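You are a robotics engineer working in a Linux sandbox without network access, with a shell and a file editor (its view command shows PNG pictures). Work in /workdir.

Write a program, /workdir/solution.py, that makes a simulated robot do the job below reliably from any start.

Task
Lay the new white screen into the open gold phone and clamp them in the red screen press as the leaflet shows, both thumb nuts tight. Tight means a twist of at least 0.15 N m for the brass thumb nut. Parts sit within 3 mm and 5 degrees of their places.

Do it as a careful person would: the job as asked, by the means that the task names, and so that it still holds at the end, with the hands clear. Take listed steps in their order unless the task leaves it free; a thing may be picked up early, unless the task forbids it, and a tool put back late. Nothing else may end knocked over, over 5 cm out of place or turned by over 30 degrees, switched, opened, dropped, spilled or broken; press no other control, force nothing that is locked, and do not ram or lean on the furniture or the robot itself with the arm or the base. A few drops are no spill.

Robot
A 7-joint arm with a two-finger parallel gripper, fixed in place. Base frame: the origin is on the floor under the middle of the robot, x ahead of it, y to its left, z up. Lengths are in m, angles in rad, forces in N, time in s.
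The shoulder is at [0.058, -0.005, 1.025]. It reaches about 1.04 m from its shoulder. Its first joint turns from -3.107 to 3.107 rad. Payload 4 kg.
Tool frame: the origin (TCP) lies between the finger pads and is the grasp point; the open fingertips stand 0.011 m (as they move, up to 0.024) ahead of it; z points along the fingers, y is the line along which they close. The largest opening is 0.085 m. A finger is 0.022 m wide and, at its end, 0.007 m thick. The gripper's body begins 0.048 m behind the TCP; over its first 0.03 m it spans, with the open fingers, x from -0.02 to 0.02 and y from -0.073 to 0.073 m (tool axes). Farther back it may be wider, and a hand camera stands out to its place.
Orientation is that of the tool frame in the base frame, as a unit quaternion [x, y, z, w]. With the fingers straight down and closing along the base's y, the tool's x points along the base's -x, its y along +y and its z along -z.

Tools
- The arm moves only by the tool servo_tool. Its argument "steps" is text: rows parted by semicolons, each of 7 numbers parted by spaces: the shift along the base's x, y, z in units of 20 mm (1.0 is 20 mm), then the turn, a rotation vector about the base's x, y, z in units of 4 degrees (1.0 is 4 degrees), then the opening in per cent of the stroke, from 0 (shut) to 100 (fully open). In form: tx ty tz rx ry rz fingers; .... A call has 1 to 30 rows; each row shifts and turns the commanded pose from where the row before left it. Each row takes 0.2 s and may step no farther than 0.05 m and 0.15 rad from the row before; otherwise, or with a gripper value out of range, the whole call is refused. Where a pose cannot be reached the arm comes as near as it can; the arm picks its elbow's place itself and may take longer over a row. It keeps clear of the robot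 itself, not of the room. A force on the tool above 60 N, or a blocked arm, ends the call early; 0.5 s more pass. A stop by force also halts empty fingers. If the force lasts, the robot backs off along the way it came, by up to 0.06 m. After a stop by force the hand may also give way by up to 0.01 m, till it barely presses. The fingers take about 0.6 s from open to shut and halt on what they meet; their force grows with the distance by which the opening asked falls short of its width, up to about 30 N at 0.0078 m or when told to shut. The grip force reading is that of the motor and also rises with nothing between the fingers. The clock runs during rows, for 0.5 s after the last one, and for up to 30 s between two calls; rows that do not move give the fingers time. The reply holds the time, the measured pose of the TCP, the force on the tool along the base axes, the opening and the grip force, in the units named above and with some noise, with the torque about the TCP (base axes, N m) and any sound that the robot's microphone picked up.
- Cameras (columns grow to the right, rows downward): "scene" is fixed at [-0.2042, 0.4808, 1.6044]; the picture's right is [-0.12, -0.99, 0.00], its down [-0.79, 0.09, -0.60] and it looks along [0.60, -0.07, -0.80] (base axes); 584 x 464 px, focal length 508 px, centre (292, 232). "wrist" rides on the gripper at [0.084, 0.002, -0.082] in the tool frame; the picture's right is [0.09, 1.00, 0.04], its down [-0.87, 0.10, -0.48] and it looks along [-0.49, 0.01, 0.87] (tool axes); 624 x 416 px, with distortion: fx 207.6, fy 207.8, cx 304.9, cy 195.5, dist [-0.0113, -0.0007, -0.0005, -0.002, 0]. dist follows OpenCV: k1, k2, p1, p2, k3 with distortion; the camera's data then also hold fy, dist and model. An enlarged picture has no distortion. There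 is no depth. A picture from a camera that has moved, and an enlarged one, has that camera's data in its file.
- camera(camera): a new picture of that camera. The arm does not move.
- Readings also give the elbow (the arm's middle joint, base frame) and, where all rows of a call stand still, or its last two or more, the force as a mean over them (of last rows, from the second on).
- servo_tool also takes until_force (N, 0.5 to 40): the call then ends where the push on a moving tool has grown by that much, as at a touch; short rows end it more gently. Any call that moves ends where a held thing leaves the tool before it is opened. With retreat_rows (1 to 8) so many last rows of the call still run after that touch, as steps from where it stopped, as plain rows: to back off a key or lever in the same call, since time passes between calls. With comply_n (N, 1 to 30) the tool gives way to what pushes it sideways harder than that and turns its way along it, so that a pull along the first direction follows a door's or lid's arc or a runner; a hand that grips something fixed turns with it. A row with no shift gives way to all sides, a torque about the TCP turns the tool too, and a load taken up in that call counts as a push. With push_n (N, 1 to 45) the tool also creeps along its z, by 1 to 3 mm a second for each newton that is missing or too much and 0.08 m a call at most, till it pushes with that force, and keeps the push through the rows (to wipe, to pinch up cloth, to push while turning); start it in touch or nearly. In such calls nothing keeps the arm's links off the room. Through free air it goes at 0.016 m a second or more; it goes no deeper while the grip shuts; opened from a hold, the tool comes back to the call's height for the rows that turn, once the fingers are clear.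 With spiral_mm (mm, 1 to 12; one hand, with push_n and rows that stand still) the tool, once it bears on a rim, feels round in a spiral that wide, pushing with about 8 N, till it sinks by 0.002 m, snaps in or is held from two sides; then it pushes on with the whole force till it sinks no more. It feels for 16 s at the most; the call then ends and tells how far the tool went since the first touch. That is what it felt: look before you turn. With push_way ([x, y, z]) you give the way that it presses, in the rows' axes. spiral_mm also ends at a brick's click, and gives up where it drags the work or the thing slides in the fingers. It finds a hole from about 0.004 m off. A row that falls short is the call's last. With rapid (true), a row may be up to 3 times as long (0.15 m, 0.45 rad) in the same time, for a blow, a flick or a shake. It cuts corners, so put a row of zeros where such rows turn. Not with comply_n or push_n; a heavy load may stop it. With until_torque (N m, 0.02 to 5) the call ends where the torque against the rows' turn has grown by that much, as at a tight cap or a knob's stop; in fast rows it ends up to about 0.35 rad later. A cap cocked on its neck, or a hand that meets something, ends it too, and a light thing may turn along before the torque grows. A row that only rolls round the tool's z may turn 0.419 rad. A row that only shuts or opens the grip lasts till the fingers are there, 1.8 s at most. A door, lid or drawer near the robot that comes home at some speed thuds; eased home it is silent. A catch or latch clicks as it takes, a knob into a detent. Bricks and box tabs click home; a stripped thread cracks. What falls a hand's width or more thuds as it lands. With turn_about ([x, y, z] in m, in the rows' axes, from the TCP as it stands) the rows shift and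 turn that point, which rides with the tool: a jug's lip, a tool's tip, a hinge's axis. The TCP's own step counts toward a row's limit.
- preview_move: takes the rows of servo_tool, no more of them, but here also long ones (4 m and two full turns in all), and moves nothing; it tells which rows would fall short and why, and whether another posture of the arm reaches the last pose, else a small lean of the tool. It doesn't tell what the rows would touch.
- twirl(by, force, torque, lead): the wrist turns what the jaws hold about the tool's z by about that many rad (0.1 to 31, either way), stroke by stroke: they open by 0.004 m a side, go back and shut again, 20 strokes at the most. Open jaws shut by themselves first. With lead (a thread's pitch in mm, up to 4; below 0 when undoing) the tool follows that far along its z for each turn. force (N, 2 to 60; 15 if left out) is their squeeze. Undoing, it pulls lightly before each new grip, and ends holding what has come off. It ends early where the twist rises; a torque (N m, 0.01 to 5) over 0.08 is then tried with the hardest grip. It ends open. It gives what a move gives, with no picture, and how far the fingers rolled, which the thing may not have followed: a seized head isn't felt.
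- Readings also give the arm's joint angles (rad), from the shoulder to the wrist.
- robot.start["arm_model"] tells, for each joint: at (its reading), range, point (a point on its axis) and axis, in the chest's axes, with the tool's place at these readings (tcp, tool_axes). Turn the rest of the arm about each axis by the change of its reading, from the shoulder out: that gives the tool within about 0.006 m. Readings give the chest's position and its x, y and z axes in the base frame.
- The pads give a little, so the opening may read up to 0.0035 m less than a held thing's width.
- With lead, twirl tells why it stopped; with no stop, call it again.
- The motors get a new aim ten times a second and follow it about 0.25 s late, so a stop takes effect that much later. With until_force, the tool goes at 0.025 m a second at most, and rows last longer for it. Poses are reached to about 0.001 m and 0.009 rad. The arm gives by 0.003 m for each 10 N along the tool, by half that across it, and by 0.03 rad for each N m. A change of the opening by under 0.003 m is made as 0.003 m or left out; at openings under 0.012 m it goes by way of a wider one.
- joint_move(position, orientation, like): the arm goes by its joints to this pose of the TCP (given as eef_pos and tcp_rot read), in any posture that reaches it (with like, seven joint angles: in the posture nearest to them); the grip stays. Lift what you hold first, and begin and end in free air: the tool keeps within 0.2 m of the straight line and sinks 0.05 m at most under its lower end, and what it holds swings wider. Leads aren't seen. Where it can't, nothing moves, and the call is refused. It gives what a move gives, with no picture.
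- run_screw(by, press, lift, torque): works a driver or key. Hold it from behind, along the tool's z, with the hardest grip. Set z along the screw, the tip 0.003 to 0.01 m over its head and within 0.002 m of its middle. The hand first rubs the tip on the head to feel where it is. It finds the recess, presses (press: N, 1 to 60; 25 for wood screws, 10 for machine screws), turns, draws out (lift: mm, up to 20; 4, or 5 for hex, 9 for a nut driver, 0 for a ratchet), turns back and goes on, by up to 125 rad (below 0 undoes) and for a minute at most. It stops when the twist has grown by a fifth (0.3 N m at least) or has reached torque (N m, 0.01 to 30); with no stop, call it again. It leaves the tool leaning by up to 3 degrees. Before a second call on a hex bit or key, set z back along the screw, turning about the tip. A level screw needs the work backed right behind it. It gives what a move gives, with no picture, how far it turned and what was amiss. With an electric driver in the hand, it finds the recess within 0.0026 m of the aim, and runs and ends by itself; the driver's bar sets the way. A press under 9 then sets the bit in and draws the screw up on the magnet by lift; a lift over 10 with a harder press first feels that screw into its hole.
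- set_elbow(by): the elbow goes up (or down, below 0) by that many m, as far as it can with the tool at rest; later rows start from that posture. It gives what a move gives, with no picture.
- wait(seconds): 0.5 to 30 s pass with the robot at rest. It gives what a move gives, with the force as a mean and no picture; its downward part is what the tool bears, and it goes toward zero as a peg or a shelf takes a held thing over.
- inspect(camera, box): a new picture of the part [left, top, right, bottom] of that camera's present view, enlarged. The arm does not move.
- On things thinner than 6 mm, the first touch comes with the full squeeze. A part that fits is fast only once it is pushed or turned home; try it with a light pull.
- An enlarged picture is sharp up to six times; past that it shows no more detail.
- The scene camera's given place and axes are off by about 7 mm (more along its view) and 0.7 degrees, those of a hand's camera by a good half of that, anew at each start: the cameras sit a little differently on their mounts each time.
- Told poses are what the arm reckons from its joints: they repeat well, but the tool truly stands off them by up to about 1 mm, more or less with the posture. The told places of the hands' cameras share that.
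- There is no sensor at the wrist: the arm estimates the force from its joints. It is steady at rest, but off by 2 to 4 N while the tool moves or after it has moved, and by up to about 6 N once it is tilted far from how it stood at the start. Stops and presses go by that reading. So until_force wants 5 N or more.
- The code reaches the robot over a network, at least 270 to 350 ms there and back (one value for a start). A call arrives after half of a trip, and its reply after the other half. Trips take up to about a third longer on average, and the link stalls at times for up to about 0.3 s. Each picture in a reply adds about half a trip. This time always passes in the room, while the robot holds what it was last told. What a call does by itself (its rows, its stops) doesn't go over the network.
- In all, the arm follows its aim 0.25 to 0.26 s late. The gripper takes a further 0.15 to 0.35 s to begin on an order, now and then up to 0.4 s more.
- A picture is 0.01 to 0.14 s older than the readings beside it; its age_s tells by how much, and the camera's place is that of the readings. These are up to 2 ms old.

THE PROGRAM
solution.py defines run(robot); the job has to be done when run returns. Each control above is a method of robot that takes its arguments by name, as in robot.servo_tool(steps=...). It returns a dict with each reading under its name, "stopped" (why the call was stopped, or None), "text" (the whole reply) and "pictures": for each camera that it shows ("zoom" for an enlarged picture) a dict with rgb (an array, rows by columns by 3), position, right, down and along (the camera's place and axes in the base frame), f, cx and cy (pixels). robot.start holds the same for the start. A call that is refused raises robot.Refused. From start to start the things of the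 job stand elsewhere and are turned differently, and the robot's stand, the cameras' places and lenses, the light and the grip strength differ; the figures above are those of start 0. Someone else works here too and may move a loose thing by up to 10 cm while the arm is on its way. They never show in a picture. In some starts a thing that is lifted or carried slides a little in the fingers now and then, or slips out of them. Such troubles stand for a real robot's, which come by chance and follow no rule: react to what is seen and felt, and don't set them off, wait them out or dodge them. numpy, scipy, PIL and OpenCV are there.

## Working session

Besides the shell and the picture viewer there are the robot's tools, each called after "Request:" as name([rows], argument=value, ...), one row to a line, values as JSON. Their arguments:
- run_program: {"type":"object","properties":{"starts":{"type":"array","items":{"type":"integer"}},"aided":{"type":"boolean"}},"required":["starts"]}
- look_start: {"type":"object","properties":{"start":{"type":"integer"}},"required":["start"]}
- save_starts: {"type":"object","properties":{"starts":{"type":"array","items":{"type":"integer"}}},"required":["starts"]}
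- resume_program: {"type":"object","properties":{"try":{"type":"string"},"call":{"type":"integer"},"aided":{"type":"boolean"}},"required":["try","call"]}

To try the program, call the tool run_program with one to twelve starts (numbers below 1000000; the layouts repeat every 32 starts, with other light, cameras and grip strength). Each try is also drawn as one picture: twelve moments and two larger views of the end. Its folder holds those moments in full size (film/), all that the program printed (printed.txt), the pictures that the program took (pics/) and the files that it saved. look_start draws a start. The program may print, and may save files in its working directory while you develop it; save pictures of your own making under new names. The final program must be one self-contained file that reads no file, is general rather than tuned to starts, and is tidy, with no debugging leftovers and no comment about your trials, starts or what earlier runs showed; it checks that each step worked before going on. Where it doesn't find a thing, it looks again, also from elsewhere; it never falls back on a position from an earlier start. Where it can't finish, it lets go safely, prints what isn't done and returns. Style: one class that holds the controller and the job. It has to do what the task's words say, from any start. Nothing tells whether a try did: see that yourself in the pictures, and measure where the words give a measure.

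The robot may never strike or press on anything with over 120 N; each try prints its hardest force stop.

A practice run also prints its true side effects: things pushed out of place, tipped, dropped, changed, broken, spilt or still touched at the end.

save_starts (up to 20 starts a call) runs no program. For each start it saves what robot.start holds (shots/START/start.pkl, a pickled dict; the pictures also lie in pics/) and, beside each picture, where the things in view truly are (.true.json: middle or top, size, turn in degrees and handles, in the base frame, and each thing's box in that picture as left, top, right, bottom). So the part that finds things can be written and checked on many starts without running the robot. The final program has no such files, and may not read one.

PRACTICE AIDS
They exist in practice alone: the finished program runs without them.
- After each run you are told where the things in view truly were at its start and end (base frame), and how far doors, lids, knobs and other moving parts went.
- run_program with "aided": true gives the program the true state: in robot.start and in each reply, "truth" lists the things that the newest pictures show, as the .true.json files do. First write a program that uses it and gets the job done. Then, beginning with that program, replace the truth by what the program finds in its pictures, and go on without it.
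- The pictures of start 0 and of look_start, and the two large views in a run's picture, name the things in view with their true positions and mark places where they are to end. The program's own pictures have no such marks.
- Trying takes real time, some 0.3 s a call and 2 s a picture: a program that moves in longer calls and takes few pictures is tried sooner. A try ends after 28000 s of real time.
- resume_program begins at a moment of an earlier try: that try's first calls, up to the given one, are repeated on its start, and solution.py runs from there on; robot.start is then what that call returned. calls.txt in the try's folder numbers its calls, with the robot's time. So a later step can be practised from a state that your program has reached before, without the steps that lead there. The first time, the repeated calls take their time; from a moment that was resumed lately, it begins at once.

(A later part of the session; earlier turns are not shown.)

View /workdir/v/a.png

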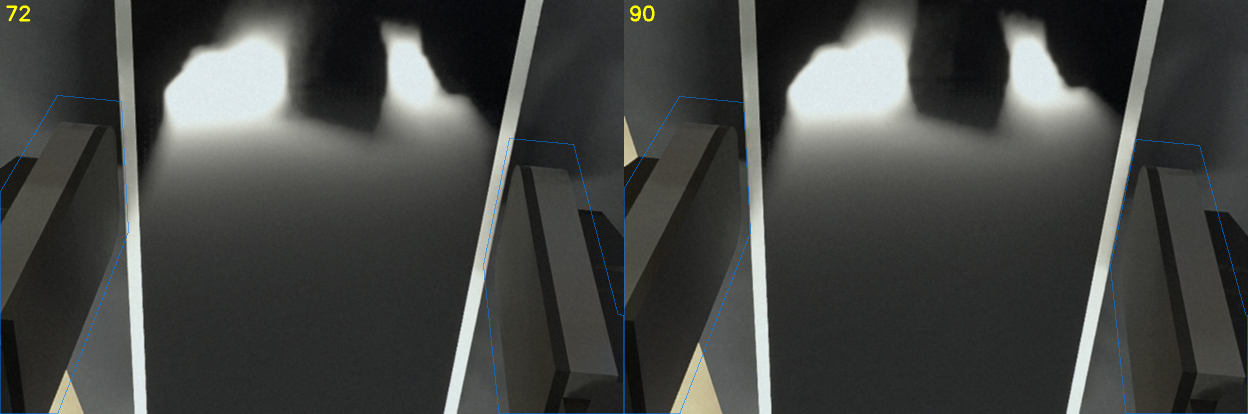

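```bash
cd /workdir && ls dev && cat dev/build.sh && cat dev/p4_job.py
```

```text
ba.py
base.py
build.sh
cal.pkl
ed.py
mont.py
p1_geo.py
p2_parts.py
p3_vision.py
p4_job.py
p9_debug.py
press.pkl
rel.py
show.py
t1.py
t2.py
t3.py
t4.py
t5.py
tr.py
util.py
x0.py
x1.py
#!/bin/bash
cd /workdir; cat dev/p1_geo.py dev/p2_parts.py dev/p3_vision.py dev/p4_job.py > solution.py
[ "$1" = final ] || cat dev/p9_debug.py $@ >> solution.py
python3 -c "import solution"; rm -rf __pycache__
# ----------------------------------------------------------------------------------------- the job

# The stack from the bottom up, with the height of each top face over the press's base in mm.
STACK = dict(mould=10.2, phone=13.6, screen=15.2, pad=23.5, plate=29.8, bar=38.2)
KIT = [*STACK, 'washer', 'washer', 'nut', 'nut']
SQUEEZE = dict(mould=0.003, screen=0.006)
WORKING_HEIGHT = 0.78
TOUCH = 6.0
PITCH = 1.25
TIGHT = 0.3


class Job:
    """Drives the robot through the job. A step that fails raises RuntimeError with the reason."""

    def __init__(self, robot):
        self.robot = robot
        self.reading = robot.start
        self.aim, self.opening = self.tool, WIDEST
        self.lens = robot.start['pictures']['wrist']
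        self.mount = inverse(self.tool) @ camera_pose(self.lens)
        self.correction = np.eye(4)
        model = robot.start['arm_model']
        joints = np.array([*model['point'][1::2], model['tcp']])
        self.shoulder = joints[0] + robot.start['chest position']
        upper_arm, forearm, self.hand_length = np.linalg.norm(np.diff(joints, axis=0), axis=1)
        self.arm_length = upper_arm + forearm - 0.014
        self.press, self.scale = None, 0.95
        self.wanted = list(KIT)
        self.loose, self.laid, self.held = [], [], None

    # -------------------------------------------------------------------------------------- moving

    @property
    def tool(self):
        return pose(*self.reading['eef_pos'], lean=Rotation.from_quat(self.reading['tcp_rot']).as_rotvec())

    def follow(self, poses, **options):
        """Runs through the poses, a row for each. Tells whether nothing stopped the arm."""
        for first in range(0, len(poses), 30):
            rows = []
            for goal in poses[first:first + 30]:
                shift, turn = (goal - self.aim)[:3, 3], as_step(goal @ inverse(self.aim))[3:]
                row = *shift / 0.02, *turn / (4 * DEG), 100 * min(1, self.opening / WIDEST)
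                rows.append(' '.join(f'{number:.4f}' for number in row))
                self.aim = goal
            self.note(self.robot.servo_tool(steps='; '.join(rows), **options))
            if self.reading['stopped']:
                return False
        return True

    def note(self, reading):
        """Takes in a reply. The tool scatters round the commanded pose, so that is reckoned as a running mean."""
        self.reading = reading
        off = as_step(inverse(self.aim) @ self.tool)
        astray = reading['stopped'] or np.linalg.norm(off[:3]) > 2 * MM or np.linalg.norm(off[3:]) > 0.02
        self.aim = self.tool if astray else self.aim @ from_step(0.3 * off)
        if self.held and reading['grip_force'] < 1.2:
            self.loose.insert(0, SimpleNamespace(part=scaled(self.held.part.kind, self.scale),
                                                 pose=self.tool @ self.held.pose))
            self.held = None
            raise RuntimeError('it slipped from the fingers')

    def bearing(self, tool, roll=0.0):
        """A tool pose as place, yaw and lean. The yaw is counted so that the wrist's roll is near roll."""
        lean = lean_of(-tool[:3, 2])
        yaw = yaw_of(pose(lean=-lean) @ tool)
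        near = self.azimuth(tool) + roll
        return np.r_[tool[:3, 3], near + wrapped(yaw - near), lean]

    def azimuth(self, frame):
        return np.arctan2(*(frame[:3, 3] - self.shoulder)[1::-1])

    def way(self, stops, pace):
        """Poses from here through the stops, which never take the wrist through the end of its range."""
        marks = [self.bearing(self.aim, self.reading['joint angles'][6]), *map(self.bearing, stops)]
        poses = []
        for start, end in zip(marks, marks[1:]):
            change = end - start
            count = max(np.linalg.norm(change[:3]) / pace, (abs(change[3]) + np.linalg.norm(change[4:])) / 0.14)
            poses += [pose(*mark[:4], mark[4:]) @ FINGERS_DOWN for mark in np.linspace(start, end, int(count) + 2)[1:]]
        return poses

    def move(self, *stops, pace=0.015):
        """Goes through free air."""
        if not self.follow(self.way(stops, pace) + [stops[-1]]):
            raise RuntimeError(f"the arm was stopped: {self.reading['stopped']}")

    def feel(self, goal, force=TOUCH):
        """Goes slowly toward the pose. Tells whether the hand met something."""
        return not self.follow(self.way([goal], 2 * MM), until_force=force)

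    def rise(self, height):
        self.move(self.within_reach(pose(z=height) @ self.aim), pace=0.01)

    def overreach(self, tool):
        """By how much the arm is too short for this pose, as a vector."""
        arm = tool[:3, 3] - self.hand_length * tool[:3, 2] - self.shoulder
        return arm * max(0.0, 1 - self.arm_length / np.linalg.norm(arm))

    def within_reach(self, tool):
        return pose(*-self.overreach(tool)) @ tool

    def studs(self):
        """The poses of the studs' tips."""
        return [self.on_press(side * STUD_X, STUD_TOP) for side in (-1, 1)]

    def on_press(self, x, z):
        return self.press @ pose(x * self.scale * MM, 0, z * self.scale * MM)

    def obstacles(self):
        """Boxes round the bench, the leaflet, the clutter behind it, the press and the parts."""
        boxes = [(self.press @ pose(z=-0.014 * self.scale - 0.005), (3, 3, 0.1)),
                 (self.press @ pose(-0.035, 0.131, 0.113, lean=(63 * DEG, 0, 0)), (0.44, 0.31, 0.1)),
                 (self.press @ pose(0, 0.42, 0.17), (3, 0.4, 0.2)),
                 (self.press, scaled('press', self.scale).size)]
        boxes += [(stud, (0.01, 0.01, 0.06)) for stud in self.studs()]
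        return boxes + [(item.pose, item.part.size) for item in self.loose + self.laid]

    def clearance(self, tools, opening):
        """How near the hand and what it holds come to anything, for each of these poses."""
        camera = corners((-0.022, -0.04, -0.05), (0.022, 0.04, 0.015)) + self.mount[:3, 3]
        points = [filled(body, 4) for body in (*gripper(opening), camera)]
        if self.held:
            points.append(carried(self.held.pose, filled(bounds(self.held.part.size), 9)[::9]))
        points = np.vstack(points)
        swept = np.stack([carried(tool, points) for tool in tools])
        return np.min([gap_to(frame, size, swept).min(axis=1) for frame, size in self.obstacles()], axis=0)

    def strain(self, tool):
        """A cost for poses that stretch the arm, wind up the wrist or lean the hand."""
        bearing = self.bearing(tool)
        roll, lean = abs(bearing[3] - self.azimuth(tool)), np.linalg.norm(bearing[4:])
        short = np.linalg.norm(self.overreach(pose(z=0.03) @ tool))
        return short / (2 * MM) + 0.2 * roll + 20 * max(0, roll - 140 * DEG) + 2 * lean + 20 * max(0, lean - 40 * DEG)

    def travel(self, goal):
        """Goes to the pose by the shortest and lowest way that is clear."""
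        start, routes = self.tool, [[goal]]
        local = [inverse(self.press) @ end for end in (start, goal)]
        for lane in (None, -0.02, -0.06):
            for extra in (0, 0.02, 0.04, 0.07, 0.1):
                height = max(start[2, 3], goal[2, 3]) - self.press[2, 3] + extra
                over = [pose(0, 0 if lane is None else lane - end[1, 3], height - end[2, 3]) @ end for end in local]
                routes.append([*(self.within_reach(self.press @ stop) for stop in over), goal])

        def length(route):
            legs = np.diff([stop[:3, 3] for stop in (start, *route)], axis=0)
            return np.linalg.norm(legs * (1, 1, 2), axis=1).sum()

        best = -np.inf, routes[0]
        enough = min(0.012, *self.clearance([start, goal], self.opening) - 1 * MM)
        for route in sorted(routes, key=length):
            room = self.clearance(self.way(route, 0.012), self.opening).min()
            best = max(best, (room, route), key=lambda option: option[0])
            if room >= enough:
                break
        self.move(*best[1], pace=0.02 if self.held else 0.03)

    # -------------------------------------------------------------------------------------- seeing

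    def look(self, points, level=None):
        """An enlarged picture of these points. What hides things at the given level is masked."""
        camera = SimpleNamespace(pose=self.tool @ self.mount @ self.correction, f=self.lens['f'],
                                 centre=np.array([self.lens['cx'], self.lens['cy']]))
        pixels, size = project(camera, points), np.array(self.lens['rgb'].shape[1::-1])
        low = np.clip(pixels.min(axis=0), 0, size - 40)
        box = [int(side) for side in (*low, *np.clip(pixels.max(axis=0), low + 40, size))]
        view = view_of(self.robot.inspect(camera='wrist', box=box)['pictures']['zoom'], self.correction)
        for body in gripper(self.reading['width'], 1 * MM)[1:]:
            hide(view, carried(self.tool, body))
        for stud in self.studs():
            if level is not None and level < stud[2, 3]:
                hide(view, carried(stud, bounds(np.array([0.009, 0.009, stud[2, 3] - level]))))
        return view

    def look_at(self, part, frame, margin):
        return self.look(carried(frame, bounds(part.size + (2 * margin, 2 * margin, 0))), frame[2, 3])

    def over_press(self, x, y, height, turn):
        return self.within_reach(self.press @ pose(x, y, height, turn * DEG) @ FINGERS_DOWN)

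    def find_press(self):
        """Finds the press roughly, in the scene camera or else from the hand."""
        turns = [pose(yaw=yaw * DEG) for yaw in range(0, 180, 4)]
        for azimuth in (None, 0.0, 0.8, -0.8):
            if azimuth is not None:
                self.move(pose(yaw=azimuth) @ pose(0.42, 0, self.shoulder[2] + 0.1, 2.0) @ FINGERS_DOWN, pace=0.03)
            for camera in ('scene', 'wrist'):
                view = view_of(self.robot.camera(camera=camera)['pictures'][camera], np.eye(4))
                found = [(score, frame) for part in (scaled('press', scale) for scale in (0.88, 0.95, 1.02))
                         for score, frame in search(view, part, pose(0.45, 0, WORKING_HEIGHT), (0.45, 0.75), turns,
                                                    4 * MM, 30) if score > 0.6 and looks_like(view, part, frame)]
                if found:
                    frame = max(found, key=lambda each: each[0])[1]
                    self.press = frame @ pose(yaw=np.pi * (frame[:2, 1] @ frame[:2, 3] < 0))
                    return
        raise RuntimeError('the press is nowhere to be seen')

    def match_press(self, doubt):
        """The press's edges in a new picture, where it may lie that far from its believed place."""
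        part = scaled('press', self.scale)
        view = self.look(np.vstack([carried(self.press, bounds(part.size + (2 * doubt, 2 * doubt, 0))),
                                    *(carried(stud, bounds(np.full(3, 0.015))) for stud in self.studs())]))
        turns = [pose(yaw=yaw) for yaw in np.arange(-4 * doubt, 4 * doubt, 0.02)]
        found = [each for z in np.arange(-doubt, doubt, 0.004)
                 for each in search(view, part, self.press @ pose(z=z), (doubt, doubt), turns, 1.3 * MM, 1)]
        if not found:
            return None
        frame, _ = fit([view], part.outline, max(found, key=lambda each: each[0])[1], [0.01] * 6)
        frame, share = fit([view], part.edges, frame, [0.01] * 6, 1.3 * MM)
        match = match_edges(view, part.edges, frame, 0.8 * MM)
        if share < 0.55:
            return None
        match.points, match.told = match.points / self.scale, view.pose @ inverse(self.correction)
        return match

    def adjust(self, matches, level):
        """Finds the hand camera's true place, the press's pose and the kit's scale from the matched edges."""
        def errors(numbers):
            correction, press, scale = from_step(numbers[:6]), pose(*numbers[6:10]), numbers[10]
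            press[:3, :3] *= scale
            for match in matches:
                match.view.pose = match.told @ correction
            edges = np.concatenate([misfit(match, press) * match.weight for match in matches])
            felt = 0 if level is None else (numbers[8] - level) / 1e-5
            return np.r_[edges / (1 + (edges / 0.5) ** 2) ** 0.25, numbers[:6] / 0.005, (scale - 0.95) / 0.05, felt]

        guess = np.r_[as_step(self.correction), self.press[:3, 3], yaw_of(self.press), self.scale]
        numbers = least_squares(errors, guess, x_scale=0.01, max_nfev=60).x
        self.correction, self.press, self.scale = from_step(numbers[:6]), pose(*numbers[6:10]), numbers[10]

    def touch_press(self):
        """The height of the press's base, felt with the fingertips."""
        self.opening = 0.05
        self.move(self.over_press(0, 0, fingertip(self.opening) + 0.025, 0))
        for depth in (0.05, 0.01):
            if not self.feel(pose(z=-depth) @ self.aim):
                raise RuntimeError('the press could not be felt')
            level = self.tool[2, 3] - fingertip(self.reading['width'])
            self.rise(0.004)
        self.opening = WIDEST
        return level

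    def calibrate(self):
        """Looks at the press from all sides and touches it."""
        matches, level = [], None
        for x, y, height, turn in ((0, -0.04, 0.2, 90), (0.03, -0.03, 0.11, 180), (0, -0.04, 0.11, 90),
                                   (-0.03, -0.03, 0.11, 0), (0, 0, 0.05, 0), (0, 0, 0.05, 180)):
            if height < 0.1 and level is None:
                if len(matches) < 3:
                    raise RuntimeError('the press could not be measured')
                level = self.touch_press()
                self.adjust(matches, level)
            self.travel(self.over_press(x, y, height, turn))
            match = self.match_press((0.05, 0.025, 0.012)[min(len(matches), 2)])
            if match:
                matches.append(match)
                self.adjust(matches, level)

    def survey(self, thorough=False):
        """Looks down along the bench and notes where the parts lie that are still wanted."""
        stations = (-0.38, -0.13, 0.13, 0.38) if thorough else (-0.27, 0, 0.29)
        feet = (-0.012, 0.008, 0.028, 0.045) if thorough else (-0.011,)
        side = np.copysign(1, (inverse(self.press) @ self.tool)[0, 3])
        self.opening, found = WIDEST, []
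        for x in sorted(stations, key=lambda station: -side * station):
            camera = self.press @ pose(x, -0.1 if thorough else -0.06, 0.3) @ FINGERS_DOWN
            self.travel(self.within_reach(camera @ inverse(self.mount)))
            reach = (0.2, 0.2) if thorough else (0.2, 0.15)
            view = self.look(carried(self.press @ pose(x, -0.015), bounds(np.array([*reach, 0]) * 2, 0.01)), self.press[2, 3])
            for part in (scaled(kind, self.scale) for kind in dict.fromkeys(self.wanted)):
                for foot in feet:
                    found += spot(view, part, self.press @ pose(x, -0.015, foot + part.size[2]), reach, attitudes(part), 25)
        self.loose = []
        for item in sorted(found, key=lambda each: -each.share):
            missing = self.wanted.count(item.part.kind) - sum(other.part.kind == item.part.kind for other in self.loose)
            if missing and self.plausible(item):
                self.loose.append(item)

    def plausible(self, item):
        """Whether a sighting is clear, lies on the bench and is not a part that is known already."""
        known = any(other.part.kind == item.part.kind and apart(other.pose, item.pose) < 0.7 * item.part.size[1]
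                    for other in self.loose + self.laid)
        return item.share > 0.8 and not known and -0.025 < item.pose[2, 3] - self.press[2, 3] < 0.09

    def take_from_list(self, kind):
        """The last sighting of a part of this kind. If there is none, the bench is searched."""
        for thorough in (None, False, True):
            if thorough is not None:
                self.survey(thorough)
            for index, item in enumerate(self.loose):
                if item.part.kind == kind:
                    return self.loose.pop(index)
        raise RuntimeError('it is nowhere to be seen')

    def measure(self, item, earlier=()):
        """Looks for a part near its last place. Earlier views help to tell which way it leans."""
        part, middle = item.part, pose(*item.pose[:3, 3])
        view = self.look_at(part, item.pose, 0.022)
        found = [sighting([view], part, item.pose), *spot(view, part, middle, (0.025, 0.025), attitudes(part), 2)]
        found = [each for each in found if self.plausible(each)]
        return max(found, default=None, key=lambda each: each.share - 0.05 * tilt_of(each.pose) + sum(
            fit([old], part.edges, each.pose, [0.002] * 6, 1.2 * MM)[1] for old in earlier)), view

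    def measure_held(self):
        """Finds how the part lies in the fingers now."""
        part, guess = self.held.part, self.tool @ self.held.pose
        view = self.look_at(part, guess, 0.012)
        best = sighting([view], part, guess, 2 * MM)
        if best.share < 0.85:
            closing = guess[:3, :3].T @ self.tool[:3, 1]
            swings = [[pose(lean=closing * swing * DEG)] for swing in range(-32, 33, 8)]
            best = max([best, *spot(view, part, guess, (0.025, 0.025), swings, 1)], key=lambda each: each.share)
        if best.share < 0.6:
            raise RuntimeError('it cannot be made out in the fingers')
        self.held.pose = inverse(self.tool) @ best.pose

    # ------------------------------------------------------------------------------------ handling

    def set_fingers(self, opening):
        self.opening = opening
        self.follow([self.aim] * 2)

    def plan_grasp(self, item):
        """The tool pose in which the fingers take the part by its sides and stay above its underside."""
        part, options = item.part, []
        yaws = np.arange(0, 360, 15 if part.kind == 'washer' else 30 if part.round else 180) * DEG
        for yaw in yaws:
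            for swing in np.arange(-44, 45, 4) * DEG:
                aside = np.clip(swing / (10 * DEG), -1, 1) * 0.006
                for shift in (0,) if part.round else (0, -0.009, 0.009):
                    depth = part.depth - (0.011 - abs(aside)) * abs(np.sin(swing))
                    tool = (item.pose @ pose(shift, 0, -depth, yaw) @ pose(lean=(0, swing, 0))
                            @ pose(-aside, 0, fingertip(part.size[1])) @ FINGERS_DOWN)
                    options.append((self.strain(tool) + 3 * abs(swing) + 0.5 * bool(swing) + 50 * abs(shift), tool))
        costs, tools = zip(*sorted(options, key=lambda option: option[0])[:120])
        room = self.clearance(tools, part.size[1] + 0.01)
        return tools[np.argmin(np.array(costs) + np.maximum(0, 3 * MM - room) / MM)]

    def pick(self, kind):
        """Finds a part, grips it and lifts it a little."""
        item, views = self.take_from_list(kind), []
        part = item.part
        for _ in range(6):
            self.opening = part.size[1] + 0.024
            self.travel(self.plan_grasp(item) @ pose(z=-0.022 if views else -0.06))
            seen, view = self.measure(item, views[-1:])
            if not seen:
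                self.survey()
                item, views = self.take_from_list(kind), []
                continue
            distance, angle = deviation(part, seen.pose, item.pose)
            item = seen
            if views and distance < 4 * MM and angle < 8 * DEG:
                return self.grip(item)
            views.append(view)
        raise RuntimeError('it could not be measured')

    def grip(self, item):
        part, grasp = item.part, self.plan_grasp(item)
        self.opening = part.size[1] + 0.01
        self.move(grasp @ pose(z=-part.depth - 0.004))
        if self.feel(grasp):
            raise RuntimeError('something is in the way of the fingers')
        self.set_fingers(part.size[1] - SQUEEZE.get(part.kind, 0.009))
        if self.reading['grip_force'] < 2 or self.reading['width'] > part.size[1] + 3 * MM:
            raise RuntimeError('the fingers missed it')
        if part.kind == 'pad':
            part = scaled('pad', self.scale, self.reading['width'] / part.size[1])
        self.held = SimpleNamespace(part=part, pose=inverse(self.tool) @ item.pose)
        self.rise(0.025)
        self.measure_held()

    def release(self):
        """Opens the fingers and draws the hand back."""
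        self.held = None
        self.set_fingers(self.reading['width'] + 0.012)
        self.move(self.aim @ pose(z=-0.025), pace=0.01)

    def tool_for(self, place):
        """The tool pose that puts the held part at the place."""
        return place @ inverse(self.held.pose)

    def bring(self, place, height):
        """Carries the part to that height over its place. Returns the place, turned as suits the arm."""
        places = alike(self.held.part, place)
        tools = [self.tool_for(each) for each in places]
        room = self.clearance([pose(z=height) @ tool for tool in tools], self.opening + 0.02)
        costs = [self.strain(tool) + 0.2 * abs(self.bearing(tool)[3] - self.bearing(self.tool)[3]) for tool in tools]
        place = places[np.argmin(costs + np.maximum(0, 8 * MM - room) / MM)]
        self.travel(self.tool_for(pose(z=height) @ place))
        for _ in range(3):
            before = self.held.pose
            self.measure_held()
            self.held.pose = min(alike(self.held.part, self.held.pose), key=lambda each: np.linalg.norm(each - before))
            self.move(self.tool_for(pose(z=height) @ place))
            if deviation(self.held.part, self.held.pose, before)[0] < 0.7 * MM:
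                break
        return place

    def rub(self, radius):
        """Circles with the part under light pressure, so that it slips off a rim or a chamfer."""
        middle = pose(z=-1.5 * MM) @ self.aim
        circle = [pose(radius * np.cos(turn), radius * np.sin(turn)) @ middle for turn in np.arange(14) * 36 * DEG]
        self.follow([*circle, middle])

    def lower(self, place):
        """Lowers the part by touch to the place."""
        for radius in (0.9 * MM, 1.4 * MM, 2 * MM, None):
            self.feel(self.tool_for(pose(z=-0.003) @ place))
            if not radius or (self.tool @ self.held.pose - place)[2, 3] < 1.3 * MM:
                break
            self.rub(radius)

    def insert(self, place, entry):
        """Lowers the part from that height. If one end stays up, it tries again toward the other end."""
        for _ in range(4):
            self.move(self.tool_for(pose(z=entry) @ place), pace=0.01)
            self.lower(place)
            self.measure_held()
            lies = self.tool @ self.held.pose
            if carried(lies, bounds(self.held.part.size))[:, 2].max() < place[2, 3] + 2 * MM:
                return
            downhill = lies[:2, 2] / max(np.linalg.norm(lies[:2, 2]), 0.5 * DEG)
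            place = pose(*0.7 * MM * downhill) @ place

    def lay(self, kind, place):
        """Fetches a part, lays it in its place and checks how it lies."""
        self.pick(kind)
        part = self.held.part
        on_stud = kind in ('bar', 'washer')
        entry = self.studs()[0][2, 3] + part.size[2] - place[2, 3] + 0.003 if on_stud else 0.007
        place = self.bring(place, entry + (0.012 if on_stud else 0.02))
        if on_stud:
            self.insert(pose(z=entry - 0.008) @ place, 0.008)
            self.lower(place)
        else:
            self.insert(place, entry)
        self.release()
        seen, _ = self.measure(SimpleNamespace(part=part, pose=place))
        if not seen:
            raise RuntimeError('it is not in its place')
        distance, angle = deviation(part, seen.pose, place)
        if distance > 2.2 * MM or angle > 3 * DEG:
            self.loose.insert(0, seen)
            raise RuntimeError('it does not lie true')
        self.laid.append(seen)
        self.wanted.remove(kind)

    def fit_nut(self, side):
        self.pick('nut')
        part = self.held.part
        place = self.bring(self.on_press(side * STUD_X, STUD_TOP) @ pose(z=part.size[2]), 0.015)
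        self.lower(place @ pose(z=-0.01))
        self.held = None
        for _ in range(6):
            self.note(self.robot.twirl(by=31, force=15, torque=TIGHT, lead=PITCH))
            if self.reading['stopped']:
                break
        self.release()
        self.laid.append(SimpleNamespace(part=part, pose=place @ pose(z=-0.02)))
        self.wanted.remove('nut')

    def run(self):
        self.find_press()
        self.calibrate()
        for kind, height in STACK.items():
            self.lay(kind, self.on_press(0, height))
        for side in (-1, 1):
            self.lay('washer', self.on_press(side * STUD_X, STACK['bar'] + 5.2))
        self.pick('nut')


def run(robot):
    Job(robot).run()
```

```bash
cd /workdir && cat dev/p1_geo.py dev/p2_parts.py
```

```text
"""Lays the new screen into the open phone and clamps both in the screen press.

The hand camera is calibrated on the press. Every part is then found by its outline, measured again in
the fingers, laid in its place by touch and looked at once more before the next one is fetched.

Poses are 4 x 4 matrices. A part's frame has its origin in the middle of its top face, x along its
length and z up. The press's frame lies on its base, x to the right and y toward the leaflet.
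"""
from types import SimpleNamespace

import cv2
import numpy as np
from scipy import fft, ndimage
from scipy.optimize import least_squares
from scipy.spatial.transform import Rotation

MM = 0.001
DEG = np.pi / 180
UP = np.array([0.0, 0.0, 1.0])
FINGERS_DOWN = np.diag([1.0, -1.0, -1.0, 1.0])


# ---------------------------------------------------------------------------------------- geometry

def pose(x=0.0, y=0.0, z=0.0, yaw=0.0, lean=(0.0, 0.0, 0.0)):
    """The pose at a place, turned about z by yaw and then by the rotation vector lean."""
    out = np.eye(4)
    out[:3, :3] = cv2.Rodrigues(np.array(lean, float))[0] @ cv2.Rodrigues(UP * yaw)[0]
    out[:3, 3] = x, y, z
    return out


def inverse(frame):
    return np.linalg.inv(frame)


def carried(frame, points):
    """Points given in a frame, in the axes in which that frame is given."""
    return np.asarray(points, float) @ frame[:3, :3].T + frame[:3, 3]


def as_step(frame):
    """A pose as six numbers: its shift and its rotation vector."""
    return np.r_[frame[:3, 3], Rotation.from_matrix(frame[:3, :3]).as_rotvec()]


def from_step(step):
    return pose(*step[:3], lean=step[3:6])


def yaw_of(frame):
    return np.arctan2(frame[1, 0], frame[0, 0])


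def tilt_of(frame):
    return np.arccos(np.clip(frame[2, 2], -1, 1))


def lean_of(axis):
    """The rotation vector that takes the vertical to this axis by the shortest way."""
    about = np.cross(UP, axis)
    return about / max(np.linalg.norm(about), 1e-9) * np.arccos(np.clip(axis[2], -1, 1))


def wrapped(angle, period=2 * np.pi):
    return (angle + period / 2) % period - period / 2


def apart(a, b):
    """The level distance between two poses."""
    return np.linalg.norm(a[:2, 3] - b[:2, 3])


def corners(low, high):
    return np.array([[x, y, z] for x in (low[0], high[0]) for y in (low[1], high[1]) for z in (low[2], high[2])])


# ------------------------------------------------------------------------------- shapes of the parts

# How the colour inside an edge differs from that outside it; ANY takes every change of colour.
ANY, LIGHT, DARK = (0, 0, 0), (0.58, 0.58, 0.58), (-0.58, -0.58, -0.58)
RED, GREEN, BLUE, YELLOW = (0.8, -0.6, 0), (-0.6, 0.8, 0), (-0.6, 0, 0.8), (0.3, 0.6, -0.7)
STEEL = (-0.2, 0.7, 0.7)
# The angles from which an edge shows, from straight above it toward the side that its wall faces.
ALWAYS, FACING, AVERTED = (-90, 90), (0, 90), (-90, 0)


def edge(start, end, z, colour, shows=ALWAYS, spacing=2.0):
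    """Points along a level edge that has the inside on its left: place, outward normal, colour, shows."""
    start, end = np.array(start, float), np.array(end, float)
    length = np.linalg.norm(end - start)
    count = max(1, round(length / spacing))
    along = (end - start) / length
    return np.array([[*(start + (end - start) * (i + 0.5) / count), z, along[1], -along[0], 0, *colour, *shows]
                     for i in range(count)])


def rails(length, width, z, colour, shows=ALWAYS, x=0.0):
    """The long sides of a rectangle."""
    a, b = length / 2, width / 2
    return np.vstack([edge((x - a, -b), (x + a, -b), z, colour, shows, 3.0),
                      edge((x + a, b), (x - a, b), z, colour, shows, 3.0)])


def ends(length, width, z, colour, shows=ALWAYS, x=0.0):
    """The short sides of a rectangle."""
    a, b = length / 2, width / 2
    return np.vstack([edge((x + a, -b), (x + a, b), z, colour, shows, 1.5),
                      edge((x - a, b), (x - a, -b), z, colour, shows, 1.5)])


def oblong(length, width, corner, z, colour, shows=ALWAYS, x=0.0, gap=0.0):
    """The straight stretches of a rectangle with rounded corners, and with a gap in its long sides."""
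    points = np.vstack([rails(length - 2 * corner, width, z, colour, shows, x),
                        ends(length, width - 2 * corner, z, colour, shows, x)])
    return points[abs(points[:, 0]) >= gap / 2]


def ring(across, z, colour, shows=ALWAYS, x=0.0, sides=24):
    """A regular polygon, given its width across the flats."""
    turns = (np.arange(sides + 1) + 0.5) * 2 * np.pi / sides
    points = np.c_[np.cos(turns), np.sin(turns)] * across / 2 / np.cos(np.pi / sides) + (x, 0)
    return np.vstack([edge(a, b, z, colour, shows, 3.0) for a, b in zip(points, points[1:])])


def hollow(points):
    """The same edge as the rim of a hole or a pocket."""
    return points * (1, 1, 1, -1, -1, -1, 1, 1, 1, 1, 1)


def shape(name, size, depth, symmetry, colour, outline, detail=()):
    """A part in mm. The outline finds it, the detail helps to place it, and it is gripped down to depth."""
    return dict(name=name, size=size, depth=depth, symmetry=symmetry * DEG, colour=colour,
                outline=np.vstack(outline), edges=np.vstack([*outline, *detail]))


STUD_X, STUD_TOP = 86.3, 64.0
SHAPES = dict(
    press=shape('screen press', (200, 94.6, 14), 0, 180, 'red',
                [oblong(200, 94.6, 3, -0.3, RED, AVERTED), oblong(200, 94.6, 3, -9.5, RED, FACING)],
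                [oblong(144.55, 69.8, 4, 3.8, STEEL, gap=100), hollow(oblong(138, 63.5, 4, 2.3, STEEL, FACING, gap=100)),
                 hollow(oblong(140.3, 65.4, 4, 3.7, STEEL, AVERTED, gap=100)),
                 ring(6.3, STUD_TOP, LIGHT, x=-STUD_X), ring(6.3, STUD_TOP, LIGHT, x=STUD_X)]),
    mould=shape('silicone mould', (136.8, 62.2, 10.2), 10.3, 180, 'green',
                [rails(38, 62.2, 0, GREEN, x=-44), rails(38, 62.2, 0, GREEN, x=44), rails(40, 62.2, -4, GREEN),
                 ends(129, 54, 0, GREEN, (-90, -43)), ends(136.7, 54, -4, GREEN, (-43, 0)),
                 ends(136.7, 54, -6, GREEN, FACING)]),
    phone=shape('gold phone', (124.4, 57.2, 7.4), 6.0, 360, 'framed',
                [rails(108, 57.2, -0.3, ANY), oblong(64.7, 41.7, 2, -0.8, DARK, x=-9.15),
                 oblong(29.2, 45.9, 4, -0.8, DARK, x=42.1), oblong(10.3, 42, 3, -0.8, DARK, x=-50)]),
    screen=shape('new screen', (120.8, 53.6, 2.7), 3.1, 180, 'framed',
                 [oblong(120.8, 53.6, 7, 0, LIGHT), oblong(100.6, 49.2, 1, 0, DARK)]),
    pad=shape('foam pad', (124.5, 57, 8.3), 6.8, 180, 'blue',
              [oblong(124.5, 57, 7, -0.7, BLUE, AVERTED), oblong(124.5, 57, 7, -8.3, BLUE, FACING)]),
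    plate=shape('pressure plate', (128.7, 59, 6.3), 5.2, 180, 'silver', [oblong(128.7, 59, 6, -0.6, ANY)]),
    bar=shape('cross bar', (199.6, 25.2, 8.4), 6.9, 180, 'yellow',
              [oblong(199.6, 25.2, 2, 0, YELLOW), ring(9.7, 0, DARK, x=-STUD_X), ring(9.7, 0, DARK, x=STUD_X)]),
    washer=shape('washer', (23.1, 23.1, 5.2), 4.4, 15, 'white', [ring(23.1, 0, LIGHT, sides=36), ring(9.5, 0, DARK)]),
    nut=shape('thumb nut', (28.4, 28.4, 14.7), 7.5, 30, 'brass',
              [ring(28.4, 0, ANY, sides=12), ring(28.4, -9.8, ANY, (12, 90), sides=12), ring(9, 0, DARK)]),
)


def scaled(kind, scale, squashed=1.0):
    """The part of this kind in metres, for a kit of the given scale and squashed to this share of its width."""
    part = SimpleNamespace(kind=kind, round=kind in ('washer', 'nut'), **SHAPES[kind])
    unit = np.r_[np.array([1, squashed, 1]) * scale * MM, np.ones(8)]
    part.size, part.depth = part.size * unit[:3], part.depth * scale * MM
    part.outline, part.edges = part.outline * unit, part.edges * unit
    return part


def bounds(size, margin=0.0):
    """The corners of a part of this size."""
    return corners(-size * (0.5, 0.5, 1) - margin, size * (0.5, 0.5, 0) + margin)


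def gap_to(frame, size, points):
    """How far the points lie outside a box, which is given like a part. Below zero they lie inside."""
    beyond = abs(carried(inverse(frame), points) + UP * size[2] / 2) - np.asarray(size) / 2
    return np.linalg.norm(np.maximum(beyond, 0), axis=-1) + np.minimum(beyond.max(axis=-1), 0)


def alike(part, frame):
    """The poses in which the part lies just as it does in this one."""
    return [frame @ pose(yaw=turn) for turn in np.arange(0, 2 * np.pi - 1e-6, part.symmetry)]


def deviation(part, frame, wanted):
    """How far and by what angle a part is from a wanted pose."""
    angle = min(np.linalg.norm(as_step(inverse(wanted) @ twin)[3:]) for twin in alike(part, frame))
    return np.linalg.norm((frame - wanted)[:3, 3]), tilt_of(inverse(wanted) @ frame) if part.round else angle


# ------------------------------------------------------------------------------- shape of the gripper

WIDEST = 0.0858


def fingertip(opening):
    """How far the fingertips stand ahead of the TCP at this opening."""
    return np.sqrt(0.0565 ** 2 - (opening / 2 - 0.006) ** 2) - 0.0321


def gripper(opening, margin=0.0):
    """The fingers, their linkage and the gripper's body as convex bodies in the tool's frame."""
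    tip, inner = fingertip(opening) + margin, opening / 2 - margin
    outer, side = opening / 2 + 0.007 + margin, 0.011 + margin
    finger = corners((-side, inner, tip - 0.036), (side, outer, tip))
    knuckle = corners((-side - 0.003, inner, tip - 0.05), (side + 0.003, outer + 0.008, tip - 0.034))
    knuckle[[2, 6], 1] += 0.018
    linkage = corners((-side - 0.009, 0, -0.08), (side + 0.009, outer + 0.026, tip - 0.05))
    linkage[[2, 6], 1], linkage[[1, 5], 1] = 0.073, inner
    body = corners((-0.038, -0.045, -0.2), (0.038, 0.045, -0.075))
    return [body] + [piece * (1, way, 1) for piece in (finger, knuckle, linkage) for way in (-1, 1)]


def filled(body, count=5):
    """A grid of points through a body that is given by its eight corners."""
    blend = np.linspace((1, 0), (0, 1), count)
    return np.einsum('ai,bj,ck,ijkn->abcn', blend, blend, blend, body.reshape(2, 2, 2, 3)).reshape(-1, 3)
```

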